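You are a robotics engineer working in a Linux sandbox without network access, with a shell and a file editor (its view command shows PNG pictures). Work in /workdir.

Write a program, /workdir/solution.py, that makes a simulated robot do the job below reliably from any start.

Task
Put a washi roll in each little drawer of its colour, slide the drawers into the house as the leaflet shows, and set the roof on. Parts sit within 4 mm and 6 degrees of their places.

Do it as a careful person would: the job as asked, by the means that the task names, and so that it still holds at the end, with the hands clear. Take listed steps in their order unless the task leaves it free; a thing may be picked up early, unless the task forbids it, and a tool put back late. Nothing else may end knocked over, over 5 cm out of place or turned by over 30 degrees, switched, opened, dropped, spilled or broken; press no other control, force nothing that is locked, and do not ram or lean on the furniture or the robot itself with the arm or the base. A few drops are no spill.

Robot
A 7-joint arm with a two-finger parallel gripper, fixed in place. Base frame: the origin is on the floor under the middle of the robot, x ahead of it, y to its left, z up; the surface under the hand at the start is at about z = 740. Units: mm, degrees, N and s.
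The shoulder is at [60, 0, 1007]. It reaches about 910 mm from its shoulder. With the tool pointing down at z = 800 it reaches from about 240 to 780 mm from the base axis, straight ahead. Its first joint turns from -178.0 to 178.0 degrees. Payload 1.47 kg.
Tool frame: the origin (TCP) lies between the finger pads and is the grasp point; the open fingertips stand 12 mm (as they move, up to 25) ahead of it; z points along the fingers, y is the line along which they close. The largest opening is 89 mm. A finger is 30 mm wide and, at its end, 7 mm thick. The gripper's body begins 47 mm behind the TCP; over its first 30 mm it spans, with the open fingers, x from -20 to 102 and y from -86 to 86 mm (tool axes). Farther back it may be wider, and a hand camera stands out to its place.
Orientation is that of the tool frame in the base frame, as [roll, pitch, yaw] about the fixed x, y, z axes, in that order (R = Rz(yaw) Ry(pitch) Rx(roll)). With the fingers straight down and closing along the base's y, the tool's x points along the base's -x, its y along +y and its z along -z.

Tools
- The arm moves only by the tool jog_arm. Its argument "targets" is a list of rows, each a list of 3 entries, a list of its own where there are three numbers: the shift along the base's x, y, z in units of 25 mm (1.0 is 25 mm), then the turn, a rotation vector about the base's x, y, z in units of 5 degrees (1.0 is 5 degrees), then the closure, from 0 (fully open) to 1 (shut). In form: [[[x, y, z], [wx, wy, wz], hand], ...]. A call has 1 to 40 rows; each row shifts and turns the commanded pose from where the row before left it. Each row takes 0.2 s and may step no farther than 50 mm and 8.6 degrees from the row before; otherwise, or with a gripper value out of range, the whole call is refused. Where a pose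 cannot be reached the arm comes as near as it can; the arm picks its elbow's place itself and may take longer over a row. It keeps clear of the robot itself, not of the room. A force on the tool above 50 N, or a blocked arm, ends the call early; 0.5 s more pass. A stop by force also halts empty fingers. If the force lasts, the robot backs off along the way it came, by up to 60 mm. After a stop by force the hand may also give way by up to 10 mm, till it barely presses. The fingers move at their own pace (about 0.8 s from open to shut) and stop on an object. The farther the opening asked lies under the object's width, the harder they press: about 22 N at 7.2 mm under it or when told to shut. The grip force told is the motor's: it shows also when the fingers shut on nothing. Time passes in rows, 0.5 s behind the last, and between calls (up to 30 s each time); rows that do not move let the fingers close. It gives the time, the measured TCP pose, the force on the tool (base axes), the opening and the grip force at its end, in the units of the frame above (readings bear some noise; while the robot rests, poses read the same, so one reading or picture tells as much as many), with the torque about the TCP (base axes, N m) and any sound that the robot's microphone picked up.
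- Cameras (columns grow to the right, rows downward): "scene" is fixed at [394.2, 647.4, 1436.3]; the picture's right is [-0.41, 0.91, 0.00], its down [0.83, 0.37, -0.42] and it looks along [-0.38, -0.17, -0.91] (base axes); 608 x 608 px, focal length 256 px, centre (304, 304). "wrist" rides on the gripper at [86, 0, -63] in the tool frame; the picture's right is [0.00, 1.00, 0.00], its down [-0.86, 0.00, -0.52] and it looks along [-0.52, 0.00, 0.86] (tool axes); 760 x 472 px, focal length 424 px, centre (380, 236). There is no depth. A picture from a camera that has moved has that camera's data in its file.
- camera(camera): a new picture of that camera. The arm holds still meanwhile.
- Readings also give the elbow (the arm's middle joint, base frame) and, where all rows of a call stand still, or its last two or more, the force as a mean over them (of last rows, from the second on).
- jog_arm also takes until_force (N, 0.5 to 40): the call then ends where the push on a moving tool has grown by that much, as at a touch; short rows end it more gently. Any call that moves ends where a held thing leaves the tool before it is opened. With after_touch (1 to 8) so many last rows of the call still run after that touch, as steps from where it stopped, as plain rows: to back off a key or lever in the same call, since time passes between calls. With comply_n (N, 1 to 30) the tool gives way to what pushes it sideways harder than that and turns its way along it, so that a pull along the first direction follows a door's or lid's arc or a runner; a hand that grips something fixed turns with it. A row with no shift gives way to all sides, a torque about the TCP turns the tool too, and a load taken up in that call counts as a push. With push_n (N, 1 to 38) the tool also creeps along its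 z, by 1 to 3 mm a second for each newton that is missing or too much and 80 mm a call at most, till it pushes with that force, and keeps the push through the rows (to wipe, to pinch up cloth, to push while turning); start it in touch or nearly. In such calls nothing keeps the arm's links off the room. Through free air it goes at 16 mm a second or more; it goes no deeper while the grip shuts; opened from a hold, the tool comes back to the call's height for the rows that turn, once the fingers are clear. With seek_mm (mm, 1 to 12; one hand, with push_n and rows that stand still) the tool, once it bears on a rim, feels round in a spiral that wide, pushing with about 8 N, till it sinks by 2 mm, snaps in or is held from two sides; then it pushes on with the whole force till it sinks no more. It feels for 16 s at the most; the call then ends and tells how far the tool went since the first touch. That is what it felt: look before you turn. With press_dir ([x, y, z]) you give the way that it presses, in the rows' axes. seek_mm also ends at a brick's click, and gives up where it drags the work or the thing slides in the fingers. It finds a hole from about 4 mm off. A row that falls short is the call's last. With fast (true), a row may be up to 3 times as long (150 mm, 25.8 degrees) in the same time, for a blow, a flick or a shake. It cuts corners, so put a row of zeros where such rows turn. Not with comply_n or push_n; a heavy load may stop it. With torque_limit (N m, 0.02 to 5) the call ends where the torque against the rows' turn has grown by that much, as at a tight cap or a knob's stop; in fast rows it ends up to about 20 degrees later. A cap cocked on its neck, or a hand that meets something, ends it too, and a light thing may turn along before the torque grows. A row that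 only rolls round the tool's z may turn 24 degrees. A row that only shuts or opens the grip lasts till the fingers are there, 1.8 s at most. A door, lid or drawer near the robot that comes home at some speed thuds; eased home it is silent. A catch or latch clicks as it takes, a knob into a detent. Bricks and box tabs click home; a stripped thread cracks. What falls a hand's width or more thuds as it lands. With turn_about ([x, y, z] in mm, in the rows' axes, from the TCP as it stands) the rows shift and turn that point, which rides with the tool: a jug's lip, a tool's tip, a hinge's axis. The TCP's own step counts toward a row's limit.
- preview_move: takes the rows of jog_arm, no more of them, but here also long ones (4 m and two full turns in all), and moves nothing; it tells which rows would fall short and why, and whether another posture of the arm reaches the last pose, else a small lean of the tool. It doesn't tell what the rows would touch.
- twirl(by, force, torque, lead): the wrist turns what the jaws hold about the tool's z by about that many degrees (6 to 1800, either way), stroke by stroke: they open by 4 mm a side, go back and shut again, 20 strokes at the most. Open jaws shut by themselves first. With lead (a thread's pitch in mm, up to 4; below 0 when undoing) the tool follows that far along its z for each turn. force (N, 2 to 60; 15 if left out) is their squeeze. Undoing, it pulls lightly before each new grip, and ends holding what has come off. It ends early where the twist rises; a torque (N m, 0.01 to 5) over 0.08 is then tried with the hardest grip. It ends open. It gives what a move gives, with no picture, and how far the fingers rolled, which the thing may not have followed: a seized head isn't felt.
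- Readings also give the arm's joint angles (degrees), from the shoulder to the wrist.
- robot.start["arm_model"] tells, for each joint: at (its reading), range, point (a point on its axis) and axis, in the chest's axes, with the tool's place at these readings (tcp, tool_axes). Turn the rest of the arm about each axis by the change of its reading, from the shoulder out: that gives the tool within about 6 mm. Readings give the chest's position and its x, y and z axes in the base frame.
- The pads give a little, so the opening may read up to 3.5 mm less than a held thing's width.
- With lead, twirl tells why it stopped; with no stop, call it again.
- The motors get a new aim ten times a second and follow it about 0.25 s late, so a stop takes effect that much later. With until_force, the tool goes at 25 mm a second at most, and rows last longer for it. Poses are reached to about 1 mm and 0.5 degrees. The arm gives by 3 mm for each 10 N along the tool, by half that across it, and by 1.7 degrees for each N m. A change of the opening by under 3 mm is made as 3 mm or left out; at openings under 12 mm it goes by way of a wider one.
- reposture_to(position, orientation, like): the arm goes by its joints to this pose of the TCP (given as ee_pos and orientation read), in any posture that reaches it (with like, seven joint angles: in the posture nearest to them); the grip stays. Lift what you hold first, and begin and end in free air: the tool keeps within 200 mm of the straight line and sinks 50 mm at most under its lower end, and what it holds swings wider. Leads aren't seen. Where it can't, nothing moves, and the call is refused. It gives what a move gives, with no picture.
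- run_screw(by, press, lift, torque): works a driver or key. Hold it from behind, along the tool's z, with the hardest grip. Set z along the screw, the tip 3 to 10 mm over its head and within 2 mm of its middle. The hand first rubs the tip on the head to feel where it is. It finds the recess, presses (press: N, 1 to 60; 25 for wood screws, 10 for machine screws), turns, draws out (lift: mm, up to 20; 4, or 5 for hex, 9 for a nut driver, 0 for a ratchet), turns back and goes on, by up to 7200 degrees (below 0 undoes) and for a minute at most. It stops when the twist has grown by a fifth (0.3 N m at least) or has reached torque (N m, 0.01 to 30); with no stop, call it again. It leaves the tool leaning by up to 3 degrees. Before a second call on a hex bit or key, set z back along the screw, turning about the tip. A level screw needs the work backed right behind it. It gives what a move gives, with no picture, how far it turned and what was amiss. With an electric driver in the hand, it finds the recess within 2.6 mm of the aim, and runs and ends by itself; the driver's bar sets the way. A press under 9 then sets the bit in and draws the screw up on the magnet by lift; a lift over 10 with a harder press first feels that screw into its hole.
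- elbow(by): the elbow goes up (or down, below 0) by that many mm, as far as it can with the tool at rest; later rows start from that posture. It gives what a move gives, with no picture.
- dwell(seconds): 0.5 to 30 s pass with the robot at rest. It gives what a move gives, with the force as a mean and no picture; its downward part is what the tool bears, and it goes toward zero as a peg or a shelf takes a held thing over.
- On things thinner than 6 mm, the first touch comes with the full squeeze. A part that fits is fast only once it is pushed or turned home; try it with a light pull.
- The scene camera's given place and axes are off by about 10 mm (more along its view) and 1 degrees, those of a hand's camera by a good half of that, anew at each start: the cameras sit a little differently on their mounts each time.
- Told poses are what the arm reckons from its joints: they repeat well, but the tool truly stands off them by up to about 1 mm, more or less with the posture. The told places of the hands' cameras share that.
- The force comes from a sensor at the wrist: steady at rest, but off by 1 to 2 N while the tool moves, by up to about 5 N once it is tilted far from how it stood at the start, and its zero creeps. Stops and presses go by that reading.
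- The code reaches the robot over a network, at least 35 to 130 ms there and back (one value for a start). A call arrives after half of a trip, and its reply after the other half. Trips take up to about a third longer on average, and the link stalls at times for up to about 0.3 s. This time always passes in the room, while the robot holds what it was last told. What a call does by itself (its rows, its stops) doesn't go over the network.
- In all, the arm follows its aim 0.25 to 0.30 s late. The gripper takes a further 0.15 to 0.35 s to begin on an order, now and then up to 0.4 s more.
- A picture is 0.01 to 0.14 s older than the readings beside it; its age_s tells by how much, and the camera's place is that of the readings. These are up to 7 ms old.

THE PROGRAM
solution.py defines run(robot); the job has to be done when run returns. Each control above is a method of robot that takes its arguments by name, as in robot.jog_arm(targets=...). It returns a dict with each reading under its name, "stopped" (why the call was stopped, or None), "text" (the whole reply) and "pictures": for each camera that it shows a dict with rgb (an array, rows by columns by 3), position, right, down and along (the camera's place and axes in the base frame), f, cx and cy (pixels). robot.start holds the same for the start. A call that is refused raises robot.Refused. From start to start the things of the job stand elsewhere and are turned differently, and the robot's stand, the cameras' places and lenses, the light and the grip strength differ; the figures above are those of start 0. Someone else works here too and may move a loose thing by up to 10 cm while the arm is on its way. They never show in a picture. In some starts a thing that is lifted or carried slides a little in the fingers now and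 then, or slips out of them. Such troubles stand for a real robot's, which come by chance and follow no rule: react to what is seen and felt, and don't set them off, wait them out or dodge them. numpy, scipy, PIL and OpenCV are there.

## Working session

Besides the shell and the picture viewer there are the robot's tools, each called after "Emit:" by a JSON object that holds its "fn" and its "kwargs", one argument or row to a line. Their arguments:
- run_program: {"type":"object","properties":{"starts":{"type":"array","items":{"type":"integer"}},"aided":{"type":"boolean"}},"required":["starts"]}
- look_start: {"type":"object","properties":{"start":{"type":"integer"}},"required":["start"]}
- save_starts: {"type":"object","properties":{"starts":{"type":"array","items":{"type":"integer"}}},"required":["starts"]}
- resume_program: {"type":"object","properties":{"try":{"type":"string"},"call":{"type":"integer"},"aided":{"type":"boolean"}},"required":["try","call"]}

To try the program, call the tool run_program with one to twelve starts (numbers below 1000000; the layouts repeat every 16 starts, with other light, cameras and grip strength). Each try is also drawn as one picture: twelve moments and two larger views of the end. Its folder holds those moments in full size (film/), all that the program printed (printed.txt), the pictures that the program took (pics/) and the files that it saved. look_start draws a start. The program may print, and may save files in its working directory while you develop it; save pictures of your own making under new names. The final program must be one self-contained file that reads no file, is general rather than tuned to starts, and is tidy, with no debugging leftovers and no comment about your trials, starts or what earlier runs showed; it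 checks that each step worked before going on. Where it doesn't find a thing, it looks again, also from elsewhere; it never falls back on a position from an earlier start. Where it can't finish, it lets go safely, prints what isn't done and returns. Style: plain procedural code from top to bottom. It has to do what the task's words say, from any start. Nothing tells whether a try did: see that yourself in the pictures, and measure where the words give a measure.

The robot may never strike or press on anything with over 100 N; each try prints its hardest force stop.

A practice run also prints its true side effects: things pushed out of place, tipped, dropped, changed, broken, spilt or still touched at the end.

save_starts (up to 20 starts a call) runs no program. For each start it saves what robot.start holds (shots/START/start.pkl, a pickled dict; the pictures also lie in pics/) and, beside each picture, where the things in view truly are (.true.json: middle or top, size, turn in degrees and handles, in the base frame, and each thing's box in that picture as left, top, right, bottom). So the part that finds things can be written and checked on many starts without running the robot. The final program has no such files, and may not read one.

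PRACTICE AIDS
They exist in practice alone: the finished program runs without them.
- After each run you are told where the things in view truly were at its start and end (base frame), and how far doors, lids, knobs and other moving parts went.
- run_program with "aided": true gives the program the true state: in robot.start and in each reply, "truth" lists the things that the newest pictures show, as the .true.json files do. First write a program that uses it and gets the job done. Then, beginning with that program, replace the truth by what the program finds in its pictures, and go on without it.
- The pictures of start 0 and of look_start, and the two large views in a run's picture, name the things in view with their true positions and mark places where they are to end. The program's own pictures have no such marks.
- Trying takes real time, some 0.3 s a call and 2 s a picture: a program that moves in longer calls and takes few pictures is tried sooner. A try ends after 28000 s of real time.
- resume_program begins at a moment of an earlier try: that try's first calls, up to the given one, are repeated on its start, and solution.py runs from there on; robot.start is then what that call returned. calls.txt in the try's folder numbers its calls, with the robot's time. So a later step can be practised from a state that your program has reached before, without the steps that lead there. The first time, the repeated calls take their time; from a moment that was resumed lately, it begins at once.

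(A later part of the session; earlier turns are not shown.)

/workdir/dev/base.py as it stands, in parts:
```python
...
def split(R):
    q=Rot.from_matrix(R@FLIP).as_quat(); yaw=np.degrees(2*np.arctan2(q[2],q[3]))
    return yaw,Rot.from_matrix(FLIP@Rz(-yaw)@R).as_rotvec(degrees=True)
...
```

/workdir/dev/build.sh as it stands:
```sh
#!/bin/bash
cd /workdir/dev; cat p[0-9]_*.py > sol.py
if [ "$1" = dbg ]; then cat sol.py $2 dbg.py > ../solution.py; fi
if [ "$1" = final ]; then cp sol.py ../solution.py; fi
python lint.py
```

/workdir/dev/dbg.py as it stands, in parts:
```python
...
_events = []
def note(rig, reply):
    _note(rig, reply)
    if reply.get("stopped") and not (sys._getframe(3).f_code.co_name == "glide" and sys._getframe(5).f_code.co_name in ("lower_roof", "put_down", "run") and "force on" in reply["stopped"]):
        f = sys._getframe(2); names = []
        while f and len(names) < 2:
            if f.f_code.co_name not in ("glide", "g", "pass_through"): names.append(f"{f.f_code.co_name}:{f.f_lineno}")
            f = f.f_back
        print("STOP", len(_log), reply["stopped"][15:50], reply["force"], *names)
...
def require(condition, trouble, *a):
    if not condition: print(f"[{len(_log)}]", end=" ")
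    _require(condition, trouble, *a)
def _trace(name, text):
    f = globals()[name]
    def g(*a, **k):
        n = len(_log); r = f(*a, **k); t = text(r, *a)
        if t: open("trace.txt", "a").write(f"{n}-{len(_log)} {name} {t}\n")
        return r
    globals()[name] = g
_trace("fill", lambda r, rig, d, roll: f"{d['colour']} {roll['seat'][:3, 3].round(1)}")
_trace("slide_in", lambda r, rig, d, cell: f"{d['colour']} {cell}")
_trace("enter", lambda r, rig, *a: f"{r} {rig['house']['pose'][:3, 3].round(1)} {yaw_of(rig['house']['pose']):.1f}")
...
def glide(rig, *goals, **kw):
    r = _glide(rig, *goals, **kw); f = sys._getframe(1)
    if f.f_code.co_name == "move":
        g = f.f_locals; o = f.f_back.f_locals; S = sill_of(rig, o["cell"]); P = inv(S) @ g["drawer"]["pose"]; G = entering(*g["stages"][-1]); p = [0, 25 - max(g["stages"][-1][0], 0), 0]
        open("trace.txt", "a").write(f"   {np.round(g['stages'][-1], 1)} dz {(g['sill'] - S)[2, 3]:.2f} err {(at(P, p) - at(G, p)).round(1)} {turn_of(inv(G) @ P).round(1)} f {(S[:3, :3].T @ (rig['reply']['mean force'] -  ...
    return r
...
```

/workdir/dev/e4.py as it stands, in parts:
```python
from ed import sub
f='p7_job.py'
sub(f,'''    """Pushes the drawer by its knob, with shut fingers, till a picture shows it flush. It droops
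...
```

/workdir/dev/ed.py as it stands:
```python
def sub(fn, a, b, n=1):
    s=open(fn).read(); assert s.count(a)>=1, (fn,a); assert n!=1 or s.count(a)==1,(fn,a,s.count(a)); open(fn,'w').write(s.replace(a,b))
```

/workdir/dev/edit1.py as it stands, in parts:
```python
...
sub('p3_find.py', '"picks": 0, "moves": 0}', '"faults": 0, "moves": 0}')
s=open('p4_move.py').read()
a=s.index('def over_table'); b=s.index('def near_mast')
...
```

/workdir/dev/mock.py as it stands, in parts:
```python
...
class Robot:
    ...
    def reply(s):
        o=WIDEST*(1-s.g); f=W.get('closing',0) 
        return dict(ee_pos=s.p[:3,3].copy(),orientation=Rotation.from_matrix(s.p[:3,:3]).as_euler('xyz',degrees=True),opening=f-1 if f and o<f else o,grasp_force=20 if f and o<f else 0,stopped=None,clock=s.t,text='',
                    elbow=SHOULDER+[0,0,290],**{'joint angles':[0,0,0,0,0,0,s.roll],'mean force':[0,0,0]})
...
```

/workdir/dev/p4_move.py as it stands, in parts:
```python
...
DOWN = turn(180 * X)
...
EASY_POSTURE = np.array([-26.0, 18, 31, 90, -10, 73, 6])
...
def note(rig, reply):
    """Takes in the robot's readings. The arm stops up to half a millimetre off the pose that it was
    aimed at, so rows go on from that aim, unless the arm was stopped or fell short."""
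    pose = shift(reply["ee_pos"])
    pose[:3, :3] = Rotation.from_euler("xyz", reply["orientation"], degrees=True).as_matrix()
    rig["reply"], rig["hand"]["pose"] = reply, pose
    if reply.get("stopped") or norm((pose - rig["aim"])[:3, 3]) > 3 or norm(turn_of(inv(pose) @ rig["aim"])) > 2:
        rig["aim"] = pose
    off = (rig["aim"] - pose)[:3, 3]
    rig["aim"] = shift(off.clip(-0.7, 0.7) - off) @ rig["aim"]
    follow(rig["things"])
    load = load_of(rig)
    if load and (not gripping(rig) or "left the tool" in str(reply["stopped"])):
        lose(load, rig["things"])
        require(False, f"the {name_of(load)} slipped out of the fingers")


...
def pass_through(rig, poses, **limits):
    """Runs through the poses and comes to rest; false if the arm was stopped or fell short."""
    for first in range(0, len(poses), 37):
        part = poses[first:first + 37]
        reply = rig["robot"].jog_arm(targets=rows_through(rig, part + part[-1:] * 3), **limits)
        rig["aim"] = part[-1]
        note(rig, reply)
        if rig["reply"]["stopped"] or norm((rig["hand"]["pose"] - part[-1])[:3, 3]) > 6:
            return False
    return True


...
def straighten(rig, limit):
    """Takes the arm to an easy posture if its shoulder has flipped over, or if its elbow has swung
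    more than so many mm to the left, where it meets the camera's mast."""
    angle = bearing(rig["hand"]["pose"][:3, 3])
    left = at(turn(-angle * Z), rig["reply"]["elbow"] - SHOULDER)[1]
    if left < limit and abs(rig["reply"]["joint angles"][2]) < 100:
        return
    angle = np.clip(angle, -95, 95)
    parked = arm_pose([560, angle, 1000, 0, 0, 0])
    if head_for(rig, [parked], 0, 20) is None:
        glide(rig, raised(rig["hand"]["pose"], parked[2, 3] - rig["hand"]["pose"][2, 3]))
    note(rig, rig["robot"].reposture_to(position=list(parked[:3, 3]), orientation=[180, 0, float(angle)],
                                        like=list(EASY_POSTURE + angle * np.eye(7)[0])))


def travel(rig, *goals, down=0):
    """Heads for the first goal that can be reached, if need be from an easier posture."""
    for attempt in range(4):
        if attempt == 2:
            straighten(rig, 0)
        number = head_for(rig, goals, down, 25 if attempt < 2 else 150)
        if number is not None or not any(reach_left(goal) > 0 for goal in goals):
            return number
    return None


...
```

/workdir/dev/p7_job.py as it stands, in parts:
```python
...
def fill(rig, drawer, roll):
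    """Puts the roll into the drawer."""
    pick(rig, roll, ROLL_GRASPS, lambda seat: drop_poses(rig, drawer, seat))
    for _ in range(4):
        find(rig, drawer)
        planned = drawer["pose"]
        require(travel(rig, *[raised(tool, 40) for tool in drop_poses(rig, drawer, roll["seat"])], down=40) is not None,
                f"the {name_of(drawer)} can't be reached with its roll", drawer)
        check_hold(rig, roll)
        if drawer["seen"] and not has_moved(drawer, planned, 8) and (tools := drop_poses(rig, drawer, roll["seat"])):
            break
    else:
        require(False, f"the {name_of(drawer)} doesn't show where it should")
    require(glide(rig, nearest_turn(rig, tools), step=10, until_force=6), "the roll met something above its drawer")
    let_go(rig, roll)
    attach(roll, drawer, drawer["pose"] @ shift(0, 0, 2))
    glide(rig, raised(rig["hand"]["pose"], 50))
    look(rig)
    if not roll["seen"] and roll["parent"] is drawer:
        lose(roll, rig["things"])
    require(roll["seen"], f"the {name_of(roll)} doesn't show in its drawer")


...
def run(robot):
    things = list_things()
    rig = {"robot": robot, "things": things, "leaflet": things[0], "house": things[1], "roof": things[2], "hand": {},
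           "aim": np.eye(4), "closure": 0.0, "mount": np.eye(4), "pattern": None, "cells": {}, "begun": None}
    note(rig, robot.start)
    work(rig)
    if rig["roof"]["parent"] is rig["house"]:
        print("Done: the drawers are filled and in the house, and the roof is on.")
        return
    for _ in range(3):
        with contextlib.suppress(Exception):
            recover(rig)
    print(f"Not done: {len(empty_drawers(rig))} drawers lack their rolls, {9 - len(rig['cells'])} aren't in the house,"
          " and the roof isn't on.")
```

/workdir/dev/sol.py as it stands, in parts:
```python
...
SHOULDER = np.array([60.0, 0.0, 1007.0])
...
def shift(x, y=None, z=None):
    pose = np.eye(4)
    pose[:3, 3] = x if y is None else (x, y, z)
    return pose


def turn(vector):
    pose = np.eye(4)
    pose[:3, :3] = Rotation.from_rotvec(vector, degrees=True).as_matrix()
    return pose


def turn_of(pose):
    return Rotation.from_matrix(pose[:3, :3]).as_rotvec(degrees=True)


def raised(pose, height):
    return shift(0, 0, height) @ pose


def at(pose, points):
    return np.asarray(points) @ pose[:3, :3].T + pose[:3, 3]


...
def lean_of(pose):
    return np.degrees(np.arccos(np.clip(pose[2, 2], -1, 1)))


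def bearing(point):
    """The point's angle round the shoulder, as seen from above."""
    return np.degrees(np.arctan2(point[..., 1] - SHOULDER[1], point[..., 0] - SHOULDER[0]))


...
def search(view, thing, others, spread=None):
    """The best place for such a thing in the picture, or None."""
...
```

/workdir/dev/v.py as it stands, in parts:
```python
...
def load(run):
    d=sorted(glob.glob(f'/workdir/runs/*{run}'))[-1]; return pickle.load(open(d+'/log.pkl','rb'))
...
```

```bash
cd /workdir/dev && mkdir -p old9 && cp p[0-9]_*.py old9/ && python - <<'E'
from ed import sub
sub('p4_move.py','''    pose = shift(reply["ee_pos"])
    pose[:3, :3] = Rotation.from_euler("xyz", reply["orientation"], degrees=True).as_matrix()
    rig["reply"], rig["hand"]["pose"] = reply, pose
    if reply.get("stopped") or norm((pose - rig["aim"])[:3, 3]) > 3 or norm(turn_of(inv(pose) @ rig["aim"])) > 2:
        rig["aim"] = pose
''','''    pose = shift(reply["ee_pos"])
    pose[:3, :3] = Rotation.from_euler("xyz", reply["orientation"], degrees=True).as_matrix()
    rig["reply"], rig["hand"]["pose"] = reply, pose
    rig["cramped"] |= fell_short(reply)
    if reply.get("stopped") or norm((pose - rig["aim"])[:3, 3]) > 3 or norm(turn_of(inv(pose) @ rig["aim"])) > 2:
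        rig["aim"] = pose
''')
sub('p4_move.py','''def note(rig, reply):
''','''def fell_short(reply):
    return "out of reach" in reply.get("text", "")


def note(rig, reply):
''')
sub('p4_move.py','''        if rig["reply"]["stopped"] or norm((rig["hand"]["pose"] - part[-1])[:3, 3]) > 6:''','''        if reply["stopped"] or fell_short(reply) or norm((rig["hand"]["pose"] - part[-1])[:3, 3]) > 6:''')
sub('p4_move.py','''    """Takes the arm to an easy posture if its shoulder has flipped over, or if its elbow has swung
    more than so many mm to the left, where it meets the camera's mast."""
    angle = bearing(rig["hand"]["pose"][:3, 3])
    left = at(turn(-angle * Z), rig["reply"]["elbow"] - SHOULDER)[1]
    if left < limit and abs(rig["reply"]["joint angles"][2]) < 100:
        return
''','''    """Takes the arm to an easy posture if it has fallen short of a pose, if its shoulder has flipped over or
    wound up, or if its elbow has swung more than so many mm to the left, where it meets the camera's mast."""
    angle, joints = bearing(rig["hand"]["pose"][:3, 3]), rig["reply"]["joint angles"]
    left = at(turn(-angle * Z), rig["reply"]["elbow"] - SHOULDER)[1]
    if not rig["cramped"] and abs(joints[2]) < 100 and abs(joints[0]) < 165 and left < limit:
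        return
''')
sub('p4_move.py','''                                        like=list(EASY_POSTURE + angle * np.eye(7)[0])))
''','''                                        like=list(EASY_POSTURE + angle * np.eye(7)[0])))
    rig["cramped"] = False
''')
sub('p4_move.py','''        if attempt == 2:
''','''        if attempt == 2 or rig["cramped"]:
''')
sub('p7_job.py','''    require(glide(rig, nearest_turn(rig, tools), step=10, until_force=6), "the roll met something above its drawer")
''','''    tool = nearest_turn(rig, tools)
    if not glide(rig, tool, step=10, until_force=6):
        require(norm((rig["hand"]["pose"] - tool)[:3, 3]) < 4, "the roll can't be brought down into its drawer")
        glide(rig, raised(rig["hand"]["pose"], 1.5))
''')
sub('p7_job.py','''           "aim": np.eye(4), "closure": 0.0, "mount": np.eye(4), "pattern": None, "cells": {}, "begun": None}''',
'''           "aim": np.eye(4), "closure": 0.0, "cramped": False, "mount": np.eye(4), "pattern": None, "cells": {},
           "begun": None}''')
sub('dbg.py','''_trace("slide_in"''','''_dp = drop_poses
_nt = nearest_turn
def nearest_turn(rig, tools):
    r = _nt(rig, tools); f = sys._getframe(1)
    if f.f_code.co_name == "fill": open("trace.txt", "a").write(f"{len(_log)} drop goal {r[:3, 3].round(1)} drawer {f.f_locals['drawer']['pose'][:3, 3].round(1)} lean {lean_of(f.f_locals['drawer']['pose']):.1f} tool lean {lean_of(r @ DOWN):.1f} mount {rig['mount'][:3, 3].round(1)}\\n")
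    return r
_trace("slide_in"''')
E
./build.sh dbg
```

```text
(no output)
```

Emit:
{"fn": "run_program", "kwargs": {
  "starts": [156,157]
}}

```text
start 156: the program ran to its end; ended at 1176 s after 727 calls; force stops 0; side effects: none; picture: runs/049_start156/film.png
truly, at the start (base frame, mm): drawer house middle [198.0, 451.0, 789.0], turned 48.0 degrees; teal matchbox tray middle [-262.0, 290.0, 756.0], turned 10.0 degrees; teal washi roll middle [555.0, 497.0, 753.0], turned 92.0 degrees; yellow matchbox tray middle [-112.0, 306.0, 757.0], turned 45.0 degrees; yellow washi roll middle [328.0, 609.0, 752.0], turned 150.0 degrees; pink matchbox tray middle [-125.0, 543.0, 757.0], turned 1.0 degrees; pink washi roll middle [323.0, 464.0, 753.0], turned 78.0 degrees; yellow matchbox tray middle [-290.0, 384.0, 756.0], turned -11.0 degrees; yellow washi roll middle [314.0, 533.0, 753.0], turned -88.0 degrees; pink matchbox tray middle [-205.0, 543.0, 757.0], turned 1.0 degrees; pink washi roll middle [513.0, 303.0, 752.0], turned 84.0 degrees; teal matchbox tray middle [-20.0, 548.0, 757.0], turned 68.0 degrees; teal washi roll middle [529.0, 396.0, 753.0], turned 105.0 degrees; pink matchbox tray middle [-124.0, 448.0, 757.0], turned 1.0 degrees; pink washi roll middle [454.0, 334.0, 753.0], turned -95.0 degrees; teal matchbox tray middle [2.0, 352.0, 756.0], turned -3.0 degrees
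truly, at the end (base frame, mm): drawer house middle [193.0, 456.0, 789.0], turned 49.0 degrees; teal matchbox tray middle [198.0, 451.0, 815.0], turned 49.0 degrees; yellow matchbox tray middle [227.0, 485.0, 815.0], turned 49.0 degrees; pink matchbox tray middle [198.0, 451.0, 790.0], turned 49.0 degrees; yellow matchbox tray middle [168.0, 417.0, 790.0], turned 49.0 degrees; pink matchbox tray middle [168.0, 418.0, 815.0], turned 49.0 degrees; teal matchbox tray middle [228.0, 484.0, 790.0], turned 49.0 degrees; pink matchbox tray middle [227.0, 485.0, 765.0], turned 49.0 degrees; teal matchbox tray middle [168.0, 418.0, 765.0], turned 49.0 degrees; yellow matchbox tray middle [197.0, 451.0, 765.0], turned 49.0 degrees; card roof middle [193.0, 455.0, 856.0], turned -131.0 degrees; drawer house parts board middle [441.0, 457.0, 743.0], turned 2.0 degrees; drawer house leaflet middle [148.0, 751.0, 873.0], turned -2.0 degrees
[18] Trouble: the pink roll isn't where it was.
[90] Trouble: the yellow drawer can't be taken as it lies.
Done: the drawers are filled and in the house, and the roof is on.
pictures 163 real 764

start 157: the program ran to its end; ended at 1118 s after 605 calls; force stops 0; side effects: none; picture: runs/049_start157/film.png
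truly, at the start (base frame, mm): drawer house middle [186.0, 488.0, 789.0], turned 59.0 degrees; teal matchbox tray middle [-211.0, 408.0, 756.0], turned -21.0 degrees; teal washi roll middle [405.0, 503.0, 753.0], turned 105.0 degrees; yellow matchbox tray middle [-32.0, 315.0, 757.0], turned 48.0 degrees; yellow washi roll middle [566.0, 289.0, 751.0], turned -150.0 degrees; pink matchbox tray middle [-50.0, 551.0, 757.0], turned 3.0 degrees; pink washi roll middle [403.0, 291.0, 751.0], turned 153.0 degrees; yellow matchbox tray middle [-130.0, 356.0, 757.0], turned -172.0 degrees; yellow washi roll middle [342.0, 406.0, 753.0], turned -60.0 degrees; pink matchbox tray middle [-130.0, 547.0, 757.0], turned 3.0 degrees; pink washi roll middle [585.0, 375.0, 753.0], turned -61.0 degrees; teal matchbox tray middle [28.0, 521.0, 757.0], turned -55.0 degrees; teal washi roll middle [346.0, 341.0, 753.0], turned 161.0 degrees; pink matchbox tray middle [-45.0, 457.0, 757.0], turned 3.0 degrees; pink washi roll middle [609.0, 448.0, 753.0], turned -106.0 degrees; teal matchbox tray middle [30.0, 406.0, 757.0], turned -97.0 degrees
truly, at the end (base frame, mm): drawer house middle [177.0, 494.0, 789.0], turned 61.0 degrees; teal matchbox tray middle [182.0, 491.0, 815.0], turned 61.0 degrees; yellow matchbox tray middle [182.0, 491.0, 765.0], turned 61.0 degrees; pink matchbox tray middle [182.0, 491.0, 790.0], turned 61.0 degrees; yellow matchbox tray middle [161.0, 451.0, 790.0], turned 61.0 degrees; pink matchbox tray middle [162.0, 450.0, 815.0], turned 61.0 degrees; teal matchbox tray middle [204.0, 530.0, 790.0], turned 61.0 degrees; pink matchbox tray middle [205.0, 530.0, 765.0], turned 61.0 degrees; pink washi roll middle [158.0, 454.0, 814.0], turned 38.0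 degrees; teal matchbox tray middle [161.0, 451.0, 765.0], turned 61.0 degrees; yellow matchbox tray middle [204.0, 530.0, 815.0], turned 61.0 degrees; card roof middle [176.0, 493.0, 856.0], turned 61.0 degrees; drawer house parts board middle [465.0, 449.0, 743.0], turned -1.0 degrees; drawer house leaflet middle [229.0, 794.0, 873.0], turned 8.0 degrees; drawer house parts board middle [-65.0, 456.0, 743.0], turned 3.0 degrees
[15] Trouble: the teal roll isn't where it was.
STOP 32 6: the force on the tool changed by [-0.3, 0.2, 1.1] fill:1293 fill_next:1318
Done: the drawers are filled and in the house, and the roof is on.
pictures 159 real 702
```

```bash
cd /workdir/runs && grep -E "drop goal|fill" 049_start157/trace.txt | cut -c1-200; echo; grep -E "straighten|SHORT|shift_house|house_stands" 049_start156/trace.txt | grep -v "True 25" | cut -c1-260; echo; grep -E "drop goal" 049_start156/trace.txt | cut -c1-200; grep -n "SPREAD" -A4 ../dev/p3_find.py | head -30
```

```text
20 drop goal [ 30.9 524.9 793.6] drawer [ 30.6 524.5 744.6] lean 0.2 tool lean 0.2 mount [ 1.  -9.1  3.1]
16-21 fill teal [0.1 0.6 2.5]
26 drop goal [ 34.5 405.7 793. ] drawer [ 34.4 405.2 744. ] lean 0.1 tool lean 0.3 mount [ 1.  -9.1  3.1]
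22-27 fill teal [0.3 0.3 2.5]
32 drop goal [-36.  318.4 793.1] drawer [-35.7 318.  744. ] lean 0.7 tool lean 0.9 mount [ 1.  -9.1  3.1]
28-33 fill yellow [ 1.4 -0.4  2.5]
38 drop goal [-46.7 462.6 793.8] drawer [-46.4 461.6 744.6] lean 0.7 tool lean 0.8 mount [ 1.  -9.1  3.1]
34-39 fill pink [ 0.1 -0.   2.2]
44 drop goal [-130.1  350.9  793.1] drawer [-129.6  350.4  744. ] lean 0.7 tool lean 1.2 mount [ 1.  -9.1  3.1]
40-45 fill yellow [-0.3 -0.7  2.4]
50 drop goal [-213.8  412.6  792.3] drawer [-207.6  412.4  743.7] lean 10.1 tool lean 10.2 mount [ 1.  -9.1  3.1]
46-51 fill teal [-0.1  0.7  2.4]
56 drop goal [-52.2 556.6 794.2] drawer [-52.3 556.7 745.1] lean 0.9 tool lean 0.4 mount [ 1.  -9.1  3.1]
52-57 fill pink [-0.2 -0.4  2.2]
62 drop goal [-138.3  442.2  793.8] drawer [-138.6  441.7  744.6] lean 0.9 tool lean 0.2 mount [ 1.  -9.1  3.1]
58-63 fill yellow [ 0.1 -0.5  2.5]
68 drop goal [-130.   546.4  798.1] drawer [-132.4  552.4  744.8] lean 0.3 tool lean 25.0 mount [ 1.  -9.1  3.1]
64-69 fill pink [ 1.5 -0.1  2. ]

25 straighten 50 False [-24.  30. 110.] [47. 19. 31.]
43 straighten 50 False [-23.  33. 109.] [47. 19. 31.]
67 straighten 50 False [-13.  50. 110.] [47. 19. 31.]
75-76 house_stands True 8 [198.2 451.1 740.4] 48.0
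81 straighten 50 False [-46.  20. 107.] [40. 19. 31.]
84-85 house_stands True 8 [197.7 452.  740.2] 47.9
93-94 house_stands True 8 [196.3 453.  740.4] 48.7
102-103 house_stands True 8 [196.3 452.7 740.2] 48.6
111-112 house_stands True 8 [196.3 453.  740.5] 48.6
120-121 house_stands True 8 [196.1 452.9 740.5] 48.5
122-123 house_stands True 8 [196.  453.1 740.3] 48.6
128 straighten 50 False [-51.  22. 114.] [41. 19. 30.]
131-132 house_stands True 8 [194.5 454.6 740.5] 47.5
140-141 house_stands True 8 [194.6 454.9 740.2] 47.5
146 straighten 0 False [-6. -7. 65.] [39. 19. 31.]
149-150 house_stands True 8 [194.8 454.1 740.3] 47.6
154 SHORT glide [175.5, -40.6, -106.7, 119.8, -47.7, 57.5, 136.2] [488.  62. 832. 103.   0.   0.] -> [498.  66. 835. 108.   0.   0.] at [496.  65. 835. 107.   0.  -0.] [175.4, -70.6, -89.5, 115.4, -72.4, 82.1, 151.4] 'clock: 1114.0\nee_pos: [269.3, 449.8, 835.
154 straighten 0 False [174. -70. -89.] [38. 19. 31.]
160-161 house_stands True 10 [192.5 455.1 740.1] 48.7

23 drop goal [-115.3  310.1  795. ] drawer [-115.3  309.5  746. ] lean 1.0 tool lean 1.2 mount [-3.6 -3.7  8.1]
29 drop goal [-123.9  454.   794.8] drawer [-123.8  453.1  745.7] lean 1.3 tool lean 1.2 mount [-3.6 -3.7  8.1]
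35 drop goal [  7.9 358.  793.6] drawer [ -0.1 357.4 745.4] lean 13.7 tool lean 13.4 mount [-3.6 -3.7  8.1]
41 drop goal [-205.5  458.6  798.7] drawer [-203.5  452.7  745.8] lean 0.5 tool lean 24.3 mount [-3.6 -3.7  8.1]
47 drop goal [-23.6 544.4 797.7] drawer [-24.6 549.4 746. ] lean 0.2 tool lean 11.9 mount [-3.6 -3.7  8.1]
53 drop goal [-124.7  548.8  794.8] drawer [-124.2  548.2  745.7] lean 1.2 tool lean 1.4 mount [-3.6 -3.7  8.1]
59 drop goal [-204.9  548.1  795.2] drawer [-204.6  547.6  746. ] lean 0.9 tool lean 1.0 mount [-3.6 -3.7  8.1]
65 drop goal [-262.5  289.9  794. ] drawer [-262.6  297.   745.7] lean 11.6 tool lean 11.9 mount [-3.6 -3.7  8.1]
71 drop goal [-294.2  388.9  793.7] drawer [-287.   389.1  745. ] lean 11.9 tool lean 11.9 mount [-3.6 -3.7  8.1]
7:SPREAD = {"roll": (3, 3, 2, 8, 8, 0.01), "drawer": (3, 3, 2, 4, 4, 5), "roof": (4, 4, 2, 2, 2, 4),
8-          "house": (4, 4, 0.6, 0.1, 0.1, 3)}
9-UNCALIBRATED = (15, 15, 15, 1.5, 1.5, 5)
10-
11-
--
75:    spread = spread or SPREAD[thing["kind"]]
76-    if spread == UNCALIBRATED:
77-        return fit(view, thing, others, spread, (24, 20, 16, 12, 9, 7, 5, 3, 2))
78-    best = fit(view, thing, others, spread)
79-    if best["support"] < 0.7:
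```

```bash
cd /workdir && python - <<'E'
import glob,json,numpy as np
d='/workdir/runs/045_start157'
C=[l.split() for l in open(d+'/calls.txt')]; pics=sorted(glob.glob(d+'/pics/*_wrist.png'),key=lambda p:int(p.split('/')[-1].split('_')[0])); cams=[i for i,c in enumerate(C) if c[-1]=='camera']; pics=pics[-len(cams):]
a=np.radians(59); R=np.array([[np.cos(a),np.sin(a)],[-np.sin(a),np.cos(a)]])
for k,(c,p) in enumerate(zip(cams[:-1],pics)):
    j=json.load(open(p[:-4]+'.json')); q=R@(np.array(j['position'][:2])-[186,488])
    if k>84 and abs(q[0])<130 and q[1]<-60: print(p.split('/')[-1][:-10],np.round(q).astype(int),round(j['position'][2]),''.join(x[-1][0] for x in C[c+1:cams[k+1]]),end=' | ')
E
```

```text
336 [ -66 -201] 894 jj | 339 [ -33 -194] 803 jjj | 343 [ -44 -167] 822 jpj | 348 [ -74 -185] 899 jj | 351 [ -36 -184] 810 jjj | 355 [ -47 -156] 829 jpj | 359 [ -80 -173] 905 jj | 362 [ -44 -174] 817 jjj | 367 [ -52 -144] 834 j | 369 [ -52 -128] 841 jjpj | 374 [ -54 -156] 912 jpjjjjpj | 383 [ -54 -157] 911 pjjj | 399 [  59 -189] 895 jj | 403 [  47 -186] 804 jjj | 407 [  36 -159] 823 j | 409 [  38 -144] 830 jjpj | 414 [  37 -161] 911 jpjjjjpj | 423 [  37 -162] 911 pjj | 437 [ -79 -179] 895 jj | 440 [   2 -181] 803 jjj | 444 [  -7 -154] 820 jpj | 449 [ -79 -179] 893 jj | 452 [   6 -177] 802 jjj | 456 [  -5 -149] 821 jpj | 460 [  63 -182] 893 jj | 463 [   9 -167] 811 jjj | 467 [  -1 -139] 829 j | 469 [  -1 -125] 835 jjpj | 475 [  -1 -150] 911 jpjjjjpj | 484 [  -1 -149] 911 pjj | 499 [  71 -155] 921 jj | 502 [  54 -157] 855 jjj | 506 [  44 -127] 871 j | 508 [  46 -111] 878 jjpj | 513 [  46 -149] 937 jpjjjjpj | 522 [  46 -149] 936 pjjj | 538 [ -70 -171] 894 jj | 541 [  11 -170] 829 jjj | 545 [   0 -143] 847 j | 548 [   2 -129] 854 jjpj | 553 [   2 -148] 936 jpjjjjpj | 562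 [   2 -148] 936 pjj | 575 [ -69 -170] 895 jj | 579 [ -33 -168] 829 jjj | 583 [ -44 -140] 848 j | 585 [ -43 -129] 851 jjpj | 590 [ -41 -146] 936 jpjjjjpj | 599 [ -41 -146] 936 pjjj | 615 [  71 -171] 896 jj | 618 [  59 -169] 856 jjj | 622 [  47 -141] 874 j | 624 [  49 -126] 880 jjpj | 629 [  50 -145] 961 jpjjjjpj | 638 [  50 -144] 962 pjjj | 654 [ -64 -170] 895 jj | 657 [ -28 -170] 846 jjjj | 662 [ -40 -144] 863 j | 664 [ -41 -129] 874 jjpj | 669 [ -41 -144] 961 jpjjjjpj | 679 [ -41 -143] 962 pjjj | 698 [ -53 -174] 892 pj | 711 [  10 -337] 1160 pj | 714 [  10 -337] 1160 pj | 720 [ -65 -170] 891 jj | 723 [  15 -166] 849 jjjj | 728 [   4 -140] 867 j | 730 [   5 -127] 874 jjpj | 735 [   5 -143] 961 jpjjjjpj | 744 [   4 -143] 961 pj | 747 [   5 -171] 965 pjj | 761 [ 36 -82] 996 j | 
```

```bash
cd /workdir/dev && cat > m2.py <<'E'
import cv2, numpy as np, json, sys, glob
d=glob.glob('/workdir/runs/*'+sys.argv[1])[-1]+'/pics/'; ims=[]
for i in sys.argv[2:]:
    im=cv2.imread(d+f'{int(i):03d}_wrist.png')[232:472,200:560]; im=cv2.resize(im,None,fx=1.25,fy=1.25,interpolation=cv2.INTER_CUBIC); cv2.putText(im,str(i),(4,18),0,0.6,(255,0,0),2); ims.append(im)
cv2.imwrite('t.png',np.vstack([np.hstack(ims[k:k+3]) for k in range(0,len(ims),3)]))
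E
python m2.py 045_start157 339 343 355 367 444 456; grep -vE "drop goal|fill|stands_out|house_stands|slide_in" ../runs/049_start157/trace.txt | cut -c1-170 | head -60
```

```text
15-15 lose teal roll [345. 342. 745.]
52 straighten 50 False [ -6.  41. 101.] [49. 19. 32.]
   [2 2 8] dz 0.00 err [-0.2  0.4  0.6] [ 0.2 -0.1 -0.2] f [-0.1  0.   0.1]
   [2 0 8] dz -0.60 err [-0.1  0.5  0.5] [ 0.4 -0.2 -0.1] f [-0.6  0.1  1.4]
   [10  0  0] dz 0.18 err [-0.4  0.   0.1] [0.2 0.  0.1] f [-0.  -0.1 -0.2]
74-75 depth_in 7.5 [1.4 0.  1.1] [-0.1  0.3  0.6] house [183.4 490.4 739.1] 58.6
   [18.5] dz 0.63 err [0.4 0.2 0.3] [0.1 0.1 0.2] f [-0.2  0.  -0. ]
75-76 depth_in 18.3 [0.2 0.2 0.6] [-0.   0.   0.7] house [183.4 490.8 738.8] 58.5
74-76 enter True [183.4 490.8 738.8] 58.5
77-77 lose pink drawer [-52. 557. 745.]
   [2 2 8] dz 0.00 err [-0.3  0.2  0.2] [0.2 0.1 0. ] f [-0.  -0.1  0. ]
   [2 0 8] dz -0.60 err [-0.4 -0.   0.7] [0.3 0.1 0.1] f [-0.4 -0.3  1.4]
   [10  0  0] dz 0.27 err [ 0.   0.7 -0.2] [0.3 0.2 0. ] f [ 0.1 -0.1  0.1]
84-85 depth_in 9.3 [ 1.9  0.1 -0.6] [0.2 0.4 0.3] house [183.1 488.8 737.2] 59.4
   [20.] dz 0.78 err [0.6 0.2 0.1] [ 0.2  0.1 -0.1] f [ 0.  -0.1  0.3]
85-86 depth_in 20.1 [ 0.5  0.2 -0.3] [0.3 0.1 0.3] house [183.3 489.  737.3] 59.4
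84-86 enter True [183.3 489.  737.3] 59.4
88 straighten 50 False [-72. -28. 128.] [41. 19. 31.]
   [2 2 8] dz 0.00 err [-0.9 -0.2 -0.4] [-0.4 -0.1  0.2] f [ 0.1 -0.2  0.1]
   [2 0 8] dz -0.60 err [0.1 0.2 0. ] [-0.3 -0.2  0.2] f [-0.3  0.1  1.2]
   [10  0  0] dz -0.30 err [-0.1 -0.1 -0.8] [0.1 0.  0.2] f [ 0.  -0.1  0.1]
93-94 depth_in 9.7 [ 2.1 -0.   0.1] [-0.1  0.4  0. ] house [183.  490.5 739.5] 59.5
   [20.] dz 0.53 err [ 1.   0.  -0.3] [-0.2  0.2  0.1] f [ 0.1  0.  -0. ]
94-95 depth_in 20.2 [0.1 0.2 0.1] [0.5 0.  0.1] house [183.3 490.8 739.3] 59.5
93-95 enter True [183.3 490.8 739.3] 59.5
   [2 2 8] dz 0.00 err [-0.   0.  -0.2] [-0.1  0.   0. ] f [-0.  -0.1 -0. ]
   [2 0 8] dz -0.60 err [ 1.  -0.1 -0.1] [-0.1 -0.1 -0.1] f [-0.  -0.7  0.6]
   [10  0  0] dz -0.44 err [ 0.8 -0.7 -0.6] [-0.  -0.1  0.1] f [-0.  -0.1  0.1]
102-103 depth_in 5.3 [ 1.6 -0.1 -1.6] [0.7 0.3 0.7] house [179.8 491.2 738.5] 61.5
   [16.3] dz 0.79 err [ 1.1 -0.2  0.7] [-0.1  0.1 -0.1] f [-0.  -0.1  0. ]
103-104 depth_in 16.4 [-0.3 -0.   0.1] [ 0.8 -0.1  0.3] house [180.2 491.3 738.9] 61.4
   [20.] dz 0.42 err [0.2 0.6 0.3] [-0.3 -0.   0.1] f [-0.1 -0.   0.1]
104-105 depth_in 20.5 [-0.1 -0.1 -0.1] [ 0.2 -0.   0.4] house [180.2 491.4 738.9] 61.5
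102-105 enter True [180.2 491.4 738.9] 61.5
   [2 2 8] dz 0.00 err [ 0.4 -0.2  0.1] [ 0.1 -0.2 -0.2] f [-0.1  0.1 -0. ]
   [2 0 8] dz -0.60 err [ 0.2 -0.5 -0.1] [ 0.2 -0.2 -0.2] f [-0.7 -0.8  1. ]
   [10  0  0] dz -0.40 err [-0.5 -0.1 -0.1] [ 0.1 -0.2  0.1] f [-0.1  0.  -0.1]
112-113 depth_in 8.6 [ 1.9 -0.2 -0.2] [-0.8  0.4  0.2] house [179.1 492.2 739.3] 61.7
   [19.6] dz -0.11 err [-0.1  0.9 -0.4] [-0.   0.  -0.2] f [0.  0.1 0.1]
113-114 depth_in 20.2 [ 0.1  0.  -0.2] [-0.   0.   0.1] house [179.  492.2 738.9] 61.7
112-114 enter True [179.  492.2 738.9] 61.7
   [2 2 8] dz 0.00 err [ 0.3 -0.1  0. ] [ 0.1  0.2 -0. ] f [0.  0.  0.1]
   [2 0 8] dz -0.60 err [ 0.3 -0.3 -0.2] [ 0.1  0.1 -0.1] f [0.2 0.1 0.3]
   [2 0 8] dz -1.20 err [ 0.4 -0.4 -0.7] [ 0.2  0.1 -0.1] f [-0.1 -0.1  1.7]
   [10  0  0] dz -1.12 err [-0.1 -1.  -1.7] [0.4 0.  0.1] f [0. 0. 0.]
121-122 depth_in 9.3 [ 3.2 -0.   0. ] [-0.4  0.6  0.4] house [178.5 492.8 739. ] 61.8
   [20.] dz 0.82 err [-0.5  1.9  0.5] [ 0.2  0.3 -0.1] f [-0.1 -0.   0.1]
122-123 depth_in 21.9 [0.3 0.3 0.2] [-0.1  0.1  0.5] house [178.4 492.4 739. ] 61.7
121-123 enter True [178.4 492.4 739. ] 61.7
   [2 2 8] dz 0.00 err [ 0.5 -0.9 -0.7] [-0.2 -0.  -0.3] f [-0.  -0.   0.1]
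   [2 0 8] dz -0.60 err [ 0.3 -0.1 -0.3] [ 0.  -0.1 -0.3] f [0.  0.7 1.5]
   [10  0  0] dz -0.67 err [ 0.   0.6 -1.2] [-0.1  0.1 -0.1] f [ 0.  -0.1  0.5]
130-131 depth_in 9.4 [ 2.5 -0.  -0.5] [-0.4  0.5  0.2] house [178.  492.8 739.3] 62.4
   [20.] dz 0.71 err [-0.2 -0.7 -0. ] [-0.1  0.1 -0.4] f [0.1 0.1 0. ]
131-132 depth_in 19.2 [-0.2  0.  -0.4] [-0.1 -0.   0.2] house [177.9 492.6 739.2] 62.4
130-132 enter True [177.9 492.6 739.2] 62.4
   [2 2 8] dz 0.00 err [ 0.  -0.4 -0.5] [-0.  -0.2  0.1] f [ 0.  -0.1 -0.1]
   [2 0 8] dz -0.60 err [-0.1 -0.8 -0.4] [-0.  -0.2 -0. ] f [ 0.1 -0.2  0.3]
   [2 0 8] dz -1.20 err [-0.1 -0.7 -0.9] [ 0.1 -0.2  0.1] f [-0.2 -0.4  1.5]
   [10  0  0] dz -1.28 err [ 0.3 -1.  -1.3] [ 0.1 -0.  -0.3] f [-0.  -0.  -0.1]
```

View /workdir/dev/t.png

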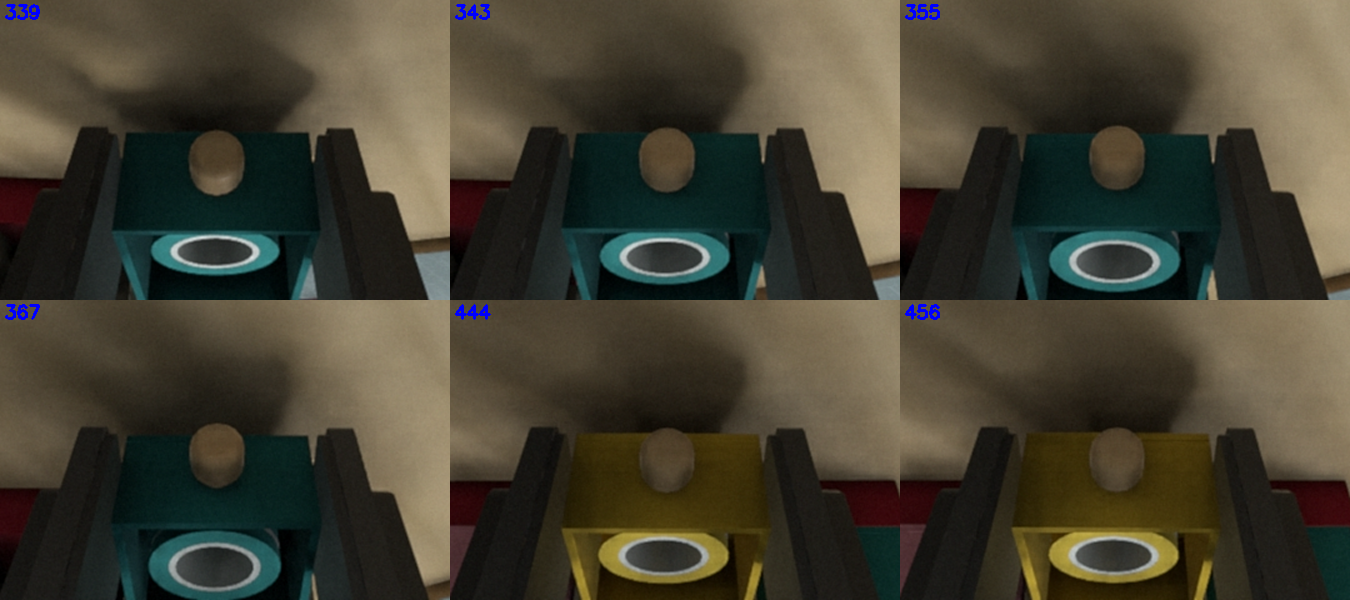

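```bash
cd /workdir/runs && python - <<'E'
import glob,re,numpy as np
for f in sorted(glob.glob('04[239]_start*/trace.txt')):
    T=open(f).read().split('\n'); zs=[];touch=[];fails=0; z=None; last=None
    for l in T:
        m=re.search(r'house_stands True 8 \[(.*?)\]',l)
        if m: z=float(m.group(1).split()[2]); zs.append(z)
        m=re.match(r'\s+\[2 0 8\] dz (\S+)',l)
        if m: last=z+float(m.group(1))
        if re.match(r'\s+\[10  0  0\]',l): touch.append(last)
        if 'enter False' in l: fails+=1
    print(f[:12],'z',np.round(np.array(zs)-740,1),'touch',np.round(np.array(touch)-740,1),'fails',fails)
E
sed -n 96,155p ../dev/p2_fit.py
```

```text
042_start116 z [0.2 0.2 0.1 0.2 0.2 0.  0.4 0.1 0.3] touch [-1.6 -0.4 -0.5 -1.  -1.  -0.6 -0.8 -1.1 -0.9] fails 0
042_start117 z [0.3 0.3 0.2 0.3 0.4 0.2 0.2 0.2 0.3] touch [-0.3 -0.3 -0.4 -0.3 -0.8 -0.4 -0.4 -0.4 -0.3] fails 0
042_start118 z [0.8 0.9 0.8 0.6 0.7 0.7 0.8 1.  0.8] touch [0.2 0.3 0.2 0.  0.1 0.1 0.2 0.4 0.2] fails 0
042_start119 z [0.5 0.6 0.3 0.5 0.5 0.4 0.6 0.5 0.8] touch [-0.7 -0.6 -0.3 -0.7 -0.1 -0.8  0.  -0.7  0.2] fails 0
042_start120 z [ 0.1  0.   0.  -0.1  0.1 -0.2  0.   0.   0. ] touch [-0.5 -1.2 -0.6 -0.7 -1.1 -1.4 -1.2 -0.6 -1.2] fails 0
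042_start121 z [0.8 0.7 0.5 0.6 0.6 0.7 0.7 0.5 0.8] touch [-0.4 -1.1 -0.1 -0.6  0.  -1.1 -0.5 -0.7 -0.4] fails 0
042_start122 z [0.3 0.5 0.3 0.3 0.5 0.8 0.4 0.6 0.5] touch [-0.3 -0.1 -0.3 -0.9 -0.7 -0.4 -0.2 -0.6 -0.7] fails 0
042_start123 z [0.  0.2 0.3 0.5 0.4 0.1 0.1 0.3 0.3] touch [-0.6 -0.4 -0.3 -0.7 -0.2 -0.5 -1.1 -1.5 -0.3] fails 0
042_start124 z [ 0.3  0.3 -0.1 -0.2  0.2  0.2  0.2  0.1  0.4] touch [-0.9 -1.5 -1.9 -0.8 -1.  -0.4 -0.4 -1.1 -0.2] fails 0
042_start125 z [ 0.1 -0.3  0.2  0.   0.2  0.3  0.2 -0.1  0. ] touch [-1.1 -0.9 -1.  -1.2 -0.4 -0.3 -0.4 -0.7 -1.2] fails 0
042_start126 z [0.2 0.3 0.1 0.2 0.3 0.1 0.4 0.  0.3] touch [-1.  -0.9 -1.7 -1.  -0.3 -0.5 -0.2 -0.6 -0.3] fails 0
042_start127 z [0.4 0.5 0.5 0.6 0.6 0.4 0.5 0.4 0.3] touch [-0.8 -0.1 -0.1  0.   0.  -1.4 -0.7 -0.2 -0.3] fails 0
043_start128 z [0.8 0.7 0.3 0.5 0.3 0.9 0.8 1.  0.5] touch [ 0.2  0.1 -0.3 -0.7 -0.3 -0.3 -0.4 -0.2 -0.1] fails 0
043_start129 z [-0.2  0.3  0.1  0.2  0.3  0.1  0.2  0.1  0. ] touch [-2.  -2.1 -0.5 -0.4 -1.5 -1.1 -1.6 -1.1 -1.2] fails 0
043_start130 z [ 0.   0.  -0.2 -0.1 -0.2  0.   0.   0.   0. ] touch [-1.2 -1.2 -0.8 -0.7 -0.8 -1.8 -1.2 -0.6 -1.2] fails 0
043_start131 z [-0.6 -0.7 -0.5 -0.6 -0.5 -0.3 -0.8 -0.4 -0.6] touch [-1.8 -1.3 -1.7 -1.8 -1.7 -0.9 -1.4 -1.6 -1.2] fails 0
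043_start137 z [-0.1 -0.4  0.  -0.3  0.4 -0.2 -0.2 -0.5  0.2] touch [-0.7 -2.2 -0.6 -0.9 -0.2 -0.8 -0.8 -1.1 -0.4] fails 0
043_start138 z [-0.9 -0.7 -0.7 -1.  -0.7 -0.9 -1.1 -0.6 -0.7] touch [-1.5 -1.9 -2.5 -1.6 -1.9 -1.5 -1.7 -1.2 -1.3] fails 0
043_start140 z [1.1 1.2 1.7 1.3 1.5 1.8 1.1 0.1 1.2] touch [-0.1  0.  -0.1  0.7  0.3  0.6 -0.1 -1.1  0. ] fails 0
043_start141 z [0.2 0.1 0.6 0.3 0.4 0.4 0.7 0.3 0.5 0.4] touch [-1.  -1.1 -1.2 -0.3 -0.2 -0.2  0.1 -0.1 -2. ] fails 1
043_start142 z [-0.2  0.2  0.  -0.2 -0.1 -0.1 -0.1 -0.2 -0.2] touch [-0.8 -0.4 -1.2 -0.8 -0.7 -1.3 -0.7 -1.4 -1.4] fails 0
043_start143 z [-0.3  0.  -0.4 -0.1 -0.5 -0.1 -0.4 -0.4 -0.1] touch [-2.1 -1.8 -1.6 -0.7 -1.1 -1.3 -1.6 -1.  -1.3] fails 0
049_start156 z [0.4 0.2 0.4 0.2 0.5 0.5 0.3 0.5 0.2 0.3] touch [-0.8 -0.4 -0.2 -1.  -0.1 -0.9 -1.3 -0.4 -0.3] fails 1
049_start157 z [-1.3 -3.4 -1.1 -1.4 -1.7 -1.5 -1.  -1.2 -1.7] touch [-1.9 -4.  -1.7 -2.  -2.3 -2.7 -1.6 -2.4 -2.3] fails 0


def robust_step(rates, offsets, blur, strayed, spread, reach):
    """A least-squares step that discounts stray edges and is held by what is known beforehand."""
    step, stiffness = np.zeros(len(spread)), 1 / np.square(spread)
    for _ in range(4):
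        weight = 1 / (1 + ((offsets - rates @ step) / (0.25 * reach)) ** 2) / (0.4 * blur) ** 2
        step = np.linalg.solve(rates.T * weight @ rates + np.diag(stiffness),
                               rates.T @ (weight * offsets) - stiffness * strayed)
    return step


def support(view, thing, others):
    """The share of the thing's visible edge points that lie on the picture's edges, and the share
    of its edge points that are visible."""
    offsets, found = match_edges(view, thing, others, 2)[2:]
    return (np.sum(found / (1 + (offsets / 0.9) ** 4)) / max(len(found), 25),
            len(found) / max(len(facing_edges(view, thing)[0]), 1))


def fit(view, thing, others, spread, reaches=(7, 5, 3, 2, 1.5)):
    """The thing, moved till its edges lie on the picture's; spread tells how far each of its six
    coordinates may be off."""
    centre = shift(MIDDLE[thing["kind"]])
    fitted, strayed = dict(thing), np.zeros(6)
    for reach in reaches:
        points, across, offsets, found = match_edges(view, fitted, others, reach)
        rates = pose_rates(fitted["pose"] @ centre, points, pixel_rates(view, points, across))
        step = robust_step(rates[found], offsets[found], reach, strayed, spread, reach)
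        fitted["pose"] = fitted["pose"] @ centre @ shift(step[:3]) @ turn(step[3:]) @ inv(centre)
        strayed += step
    fitted["support"], fitted["shown"] = support(view, fitted, others)
    return fitted


def fit_mount(views, house, mount):
    """The camera's offset from its told place that makes all views agree on one house.
    Each view may also be off a little by itself, as the arm is in each posture. Gives the offset,
    the house's pose and each view's support."""
    house, slips = dict(house), np.zeros((len(views), 3))
    spread = np.r_[30, 30, 1.5, 0.05, 0.05, 10, 10, 10, 10, 1.5, 1.5, 1.5, np.full(slips.size, 0.15)]
    strayed = np.r_[np.zeros(6), mount[:3, 3], turn_of(mount), slips.ravel()]
    for reach in (36, 30, 24, 20, 16, 12, 9, 7, 5, 4, 3, 2, 1.5, 1.5):
        all_rates, all_offsets = [], []
        for view, own in zip(views, np.eye(len(views))):
            view = dict(view, pose=shift(own @ slips) @ view["told"] @ mount)
            points, across, offsets, found = match_edges(view, house, NO_BOXES, reach)
            rates = pixel_rates(view, points, across)
            all_rates.append(np.hstack([pose_rates(house["pose"], points, rates),
                                        -pose_rates(view["pose"], points, rates), -np.kron(own, rates)])[found])
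            all_offsets.append(offsets[found])
        step = robust_step(np.vstack(all_rates), np.concatenate(all_offsets), reach, strayed, spread, reach)
        house["pose"] = house["pose"] @ shift(step[:3]) @ turn(step[3:6])
        mount = mount @ shift(step[6:9]) @ turn(step[9:12])
        slips += step[12:].reshape(-1, 3)
        strayed += step
    return mount, house["pose"], [support(dict(view, pose=shift(slip) @ view["told"] @ mount), house, NO_BOXES)[0]
                                  for view, slip in zip(views, slips)]
```

```bash
cd /workdir/dev && cat > hz.py <<'E'
from v import *
L=load('049_start157')
for i,l in enumerate(L):
    h=l['before'][1]['pose']; a=l.get('after',l['before'])[1]['pose']
    if h is not None and (7<i<18 or 68<i<96): print(i,l['where'][:3],h[:3,3],a[:3,3] if a is not None else None)
E
python hz.py | cut -c1-170
```

```text
8 ['calibrate:995', 'learn_the_table:1050', 'take_next_step:1642'] [183.9 479.9 743.8] [183.9 479.9 743.8]
9 ['look:945', 'survey:1016', 'learn_the_table:1051'] [185.5 488.6 738.8] [185.5 488.6 738.8]
10 ['look:945', 'survey:1016', 'learn_the_table:1051'] [185.5 488.6 738.8] [185.7 488.4 737.8]
11 ['look:945', 'survey:1016', 'learn_the_table:1051'] [185.7 488.4 737.8] [185.6 489.2 738.4]
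12 ['look:945', 'look_at:1027', 'take_next_step:1650'] [185.6 489.2 738.4] [185.6 489.4 738.8]
13 ['look:945', 'grip:1179', 'pick:1196'] [185.6 489.4 738.8] [185.6 489.4 738.8]
14 ['look:945', 'grip:1179', 'pick:1196'] [185.6 489.4 738.8] [185.6 489.4 738.8]
15 ['look:945', 'look_at:1027', 'take_next_step:1650'] [185.6 489.4 738.8] [185.6 489.4 738.8]
16 ['look:945', 'grip:1179', 'pick:1196'] [185.6 489.4 738.8] [185.6 489.4 738.8]
17 ['look:945', 'grip:1179', 'pick:1196'] [185.6 489.4 738.8] [185.6 489.4 738.8]
69 ['look:945', 'grip:1179', 'pick:1196'] [186.  489.6 738.8] [186.4 488.8 737.9]
70 ['look:945', 'grip:1179', 'pick:1196'] [186.4 488.8 737.9] [189.3 489.5 737.3]
71 ['check_hold:1162', 'pick:1200', 'slide_in:1473'] [189.3 489.5 737.3] [189.3 489.5 737.3]
72 ['check_hold:1162', 'house_stands:1402', 'g:1731'] [189.3 489.5 737.3] [184.9 489.6 738.7]
73 ['check_hold:1162', 'approach:1425', '<genexpr>:1474'] [184.9 489.6 738.7] [184.9 489.6 738.7]
74 ['depth_in:1432', 'g:1731', 'enter:1459'] [184.9 489.6 738.7] [184.9 489.6 738.7]
75 ['depth_in:1432', 'g:1731', 'enter:1459'] [183.4 490.4 739.1] [183.4 490.4 739.1]
76 ['look:945', 'house_stands:1402', 'g:1731'] [183.4 490.8 738.8] [184.1 489.9 739. ]
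77 ['look:945', 'house_stands:1402', 'g:1731'] [184.1 489.8 739. ] [184.2 490.1 738.8]
78 ['look:945', 'look_at:1027', 'look_for:1034'] [184.2 490.1 738.8] [184.2 490.1 738.8]
79 ['look:945', 'grip:1179', 'pick:1196'] [184.2 490.1 738.8] [184.2 490.1 738.8]
80 ['look:945', 'grip:1179', 'pick:1196'] [184.2 490.1 738.8] [184.2 490.1 738.8]
81 ['check_hold:1162', 'pick:1200', 'slide_in:1473'] [184.2 490.1 738.8] [184.2 490.1 738.8]
82 ['check_hold:1162', 'house_stands:1402', 'g:1731'] [184.2 490.1 738.8] [184.3 488.9 736.7]
83 ['check_hold:1162', 'approach:1425', '<genexpr>:1474'] [184.1 488.8 736.6] [184.1 488.8 736.6]
84 ['depth_in:1432', 'g:1731', 'enter:1459'] [184.1 488.8 736.6] [184.1 488.8 736.6]
85 ['depth_in:1432', 'g:1731', 'enter:1459'] [183.1 488.8 737.2] [183.1 488.8 737.2]
86 ['look:945', 'house_stands:1402', 'g:1731'] [183.3 489.  737.3] [183.7 489.  737.3]
87 ['look:945', 'house_stands:1402', 'g:1731'] [183.8 489.  737.3] [183.5 489.  737.2]
88 ['look:945', 'grip:1179', 'pick:1196'] [183.5 489.  737.2] [183.5 489.  737.2]
89 ['look:945', 'grip:1179', 'pick:1196'] [183.5 489.  737.2] [183.5 489.  737.2]
90 ['check_hold:1162', 'pick:1200', 'slide_in:1473'] [183.5 489.  737.2] [183.5 489.  737.2]
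91 ['check_hold:1162', 'house_stands:1402', 'g:1731'] [183.5 489.  737.2] [183.  490.5 738.9]
92 ['check_hold:1162', 'approach:1425', '<genexpr>:1474'] [183.  490.5 738.9] [183.  490.5 738.9]
93 ['depth_in:1432', 'g:1731', 'enter:1459'] [183.  490.5 738.9] [183.  490.5 738.9]
94 ['depth_in:1432', 'g:1731', 'enter:1459'] [183.  490.5 739.5] [183.  490.5 739.5]
95 ['look:945', 'house_stands:1402', 'g:1731'] [183.3 490.8 739.3] [183.1 490.9 739. ]
```

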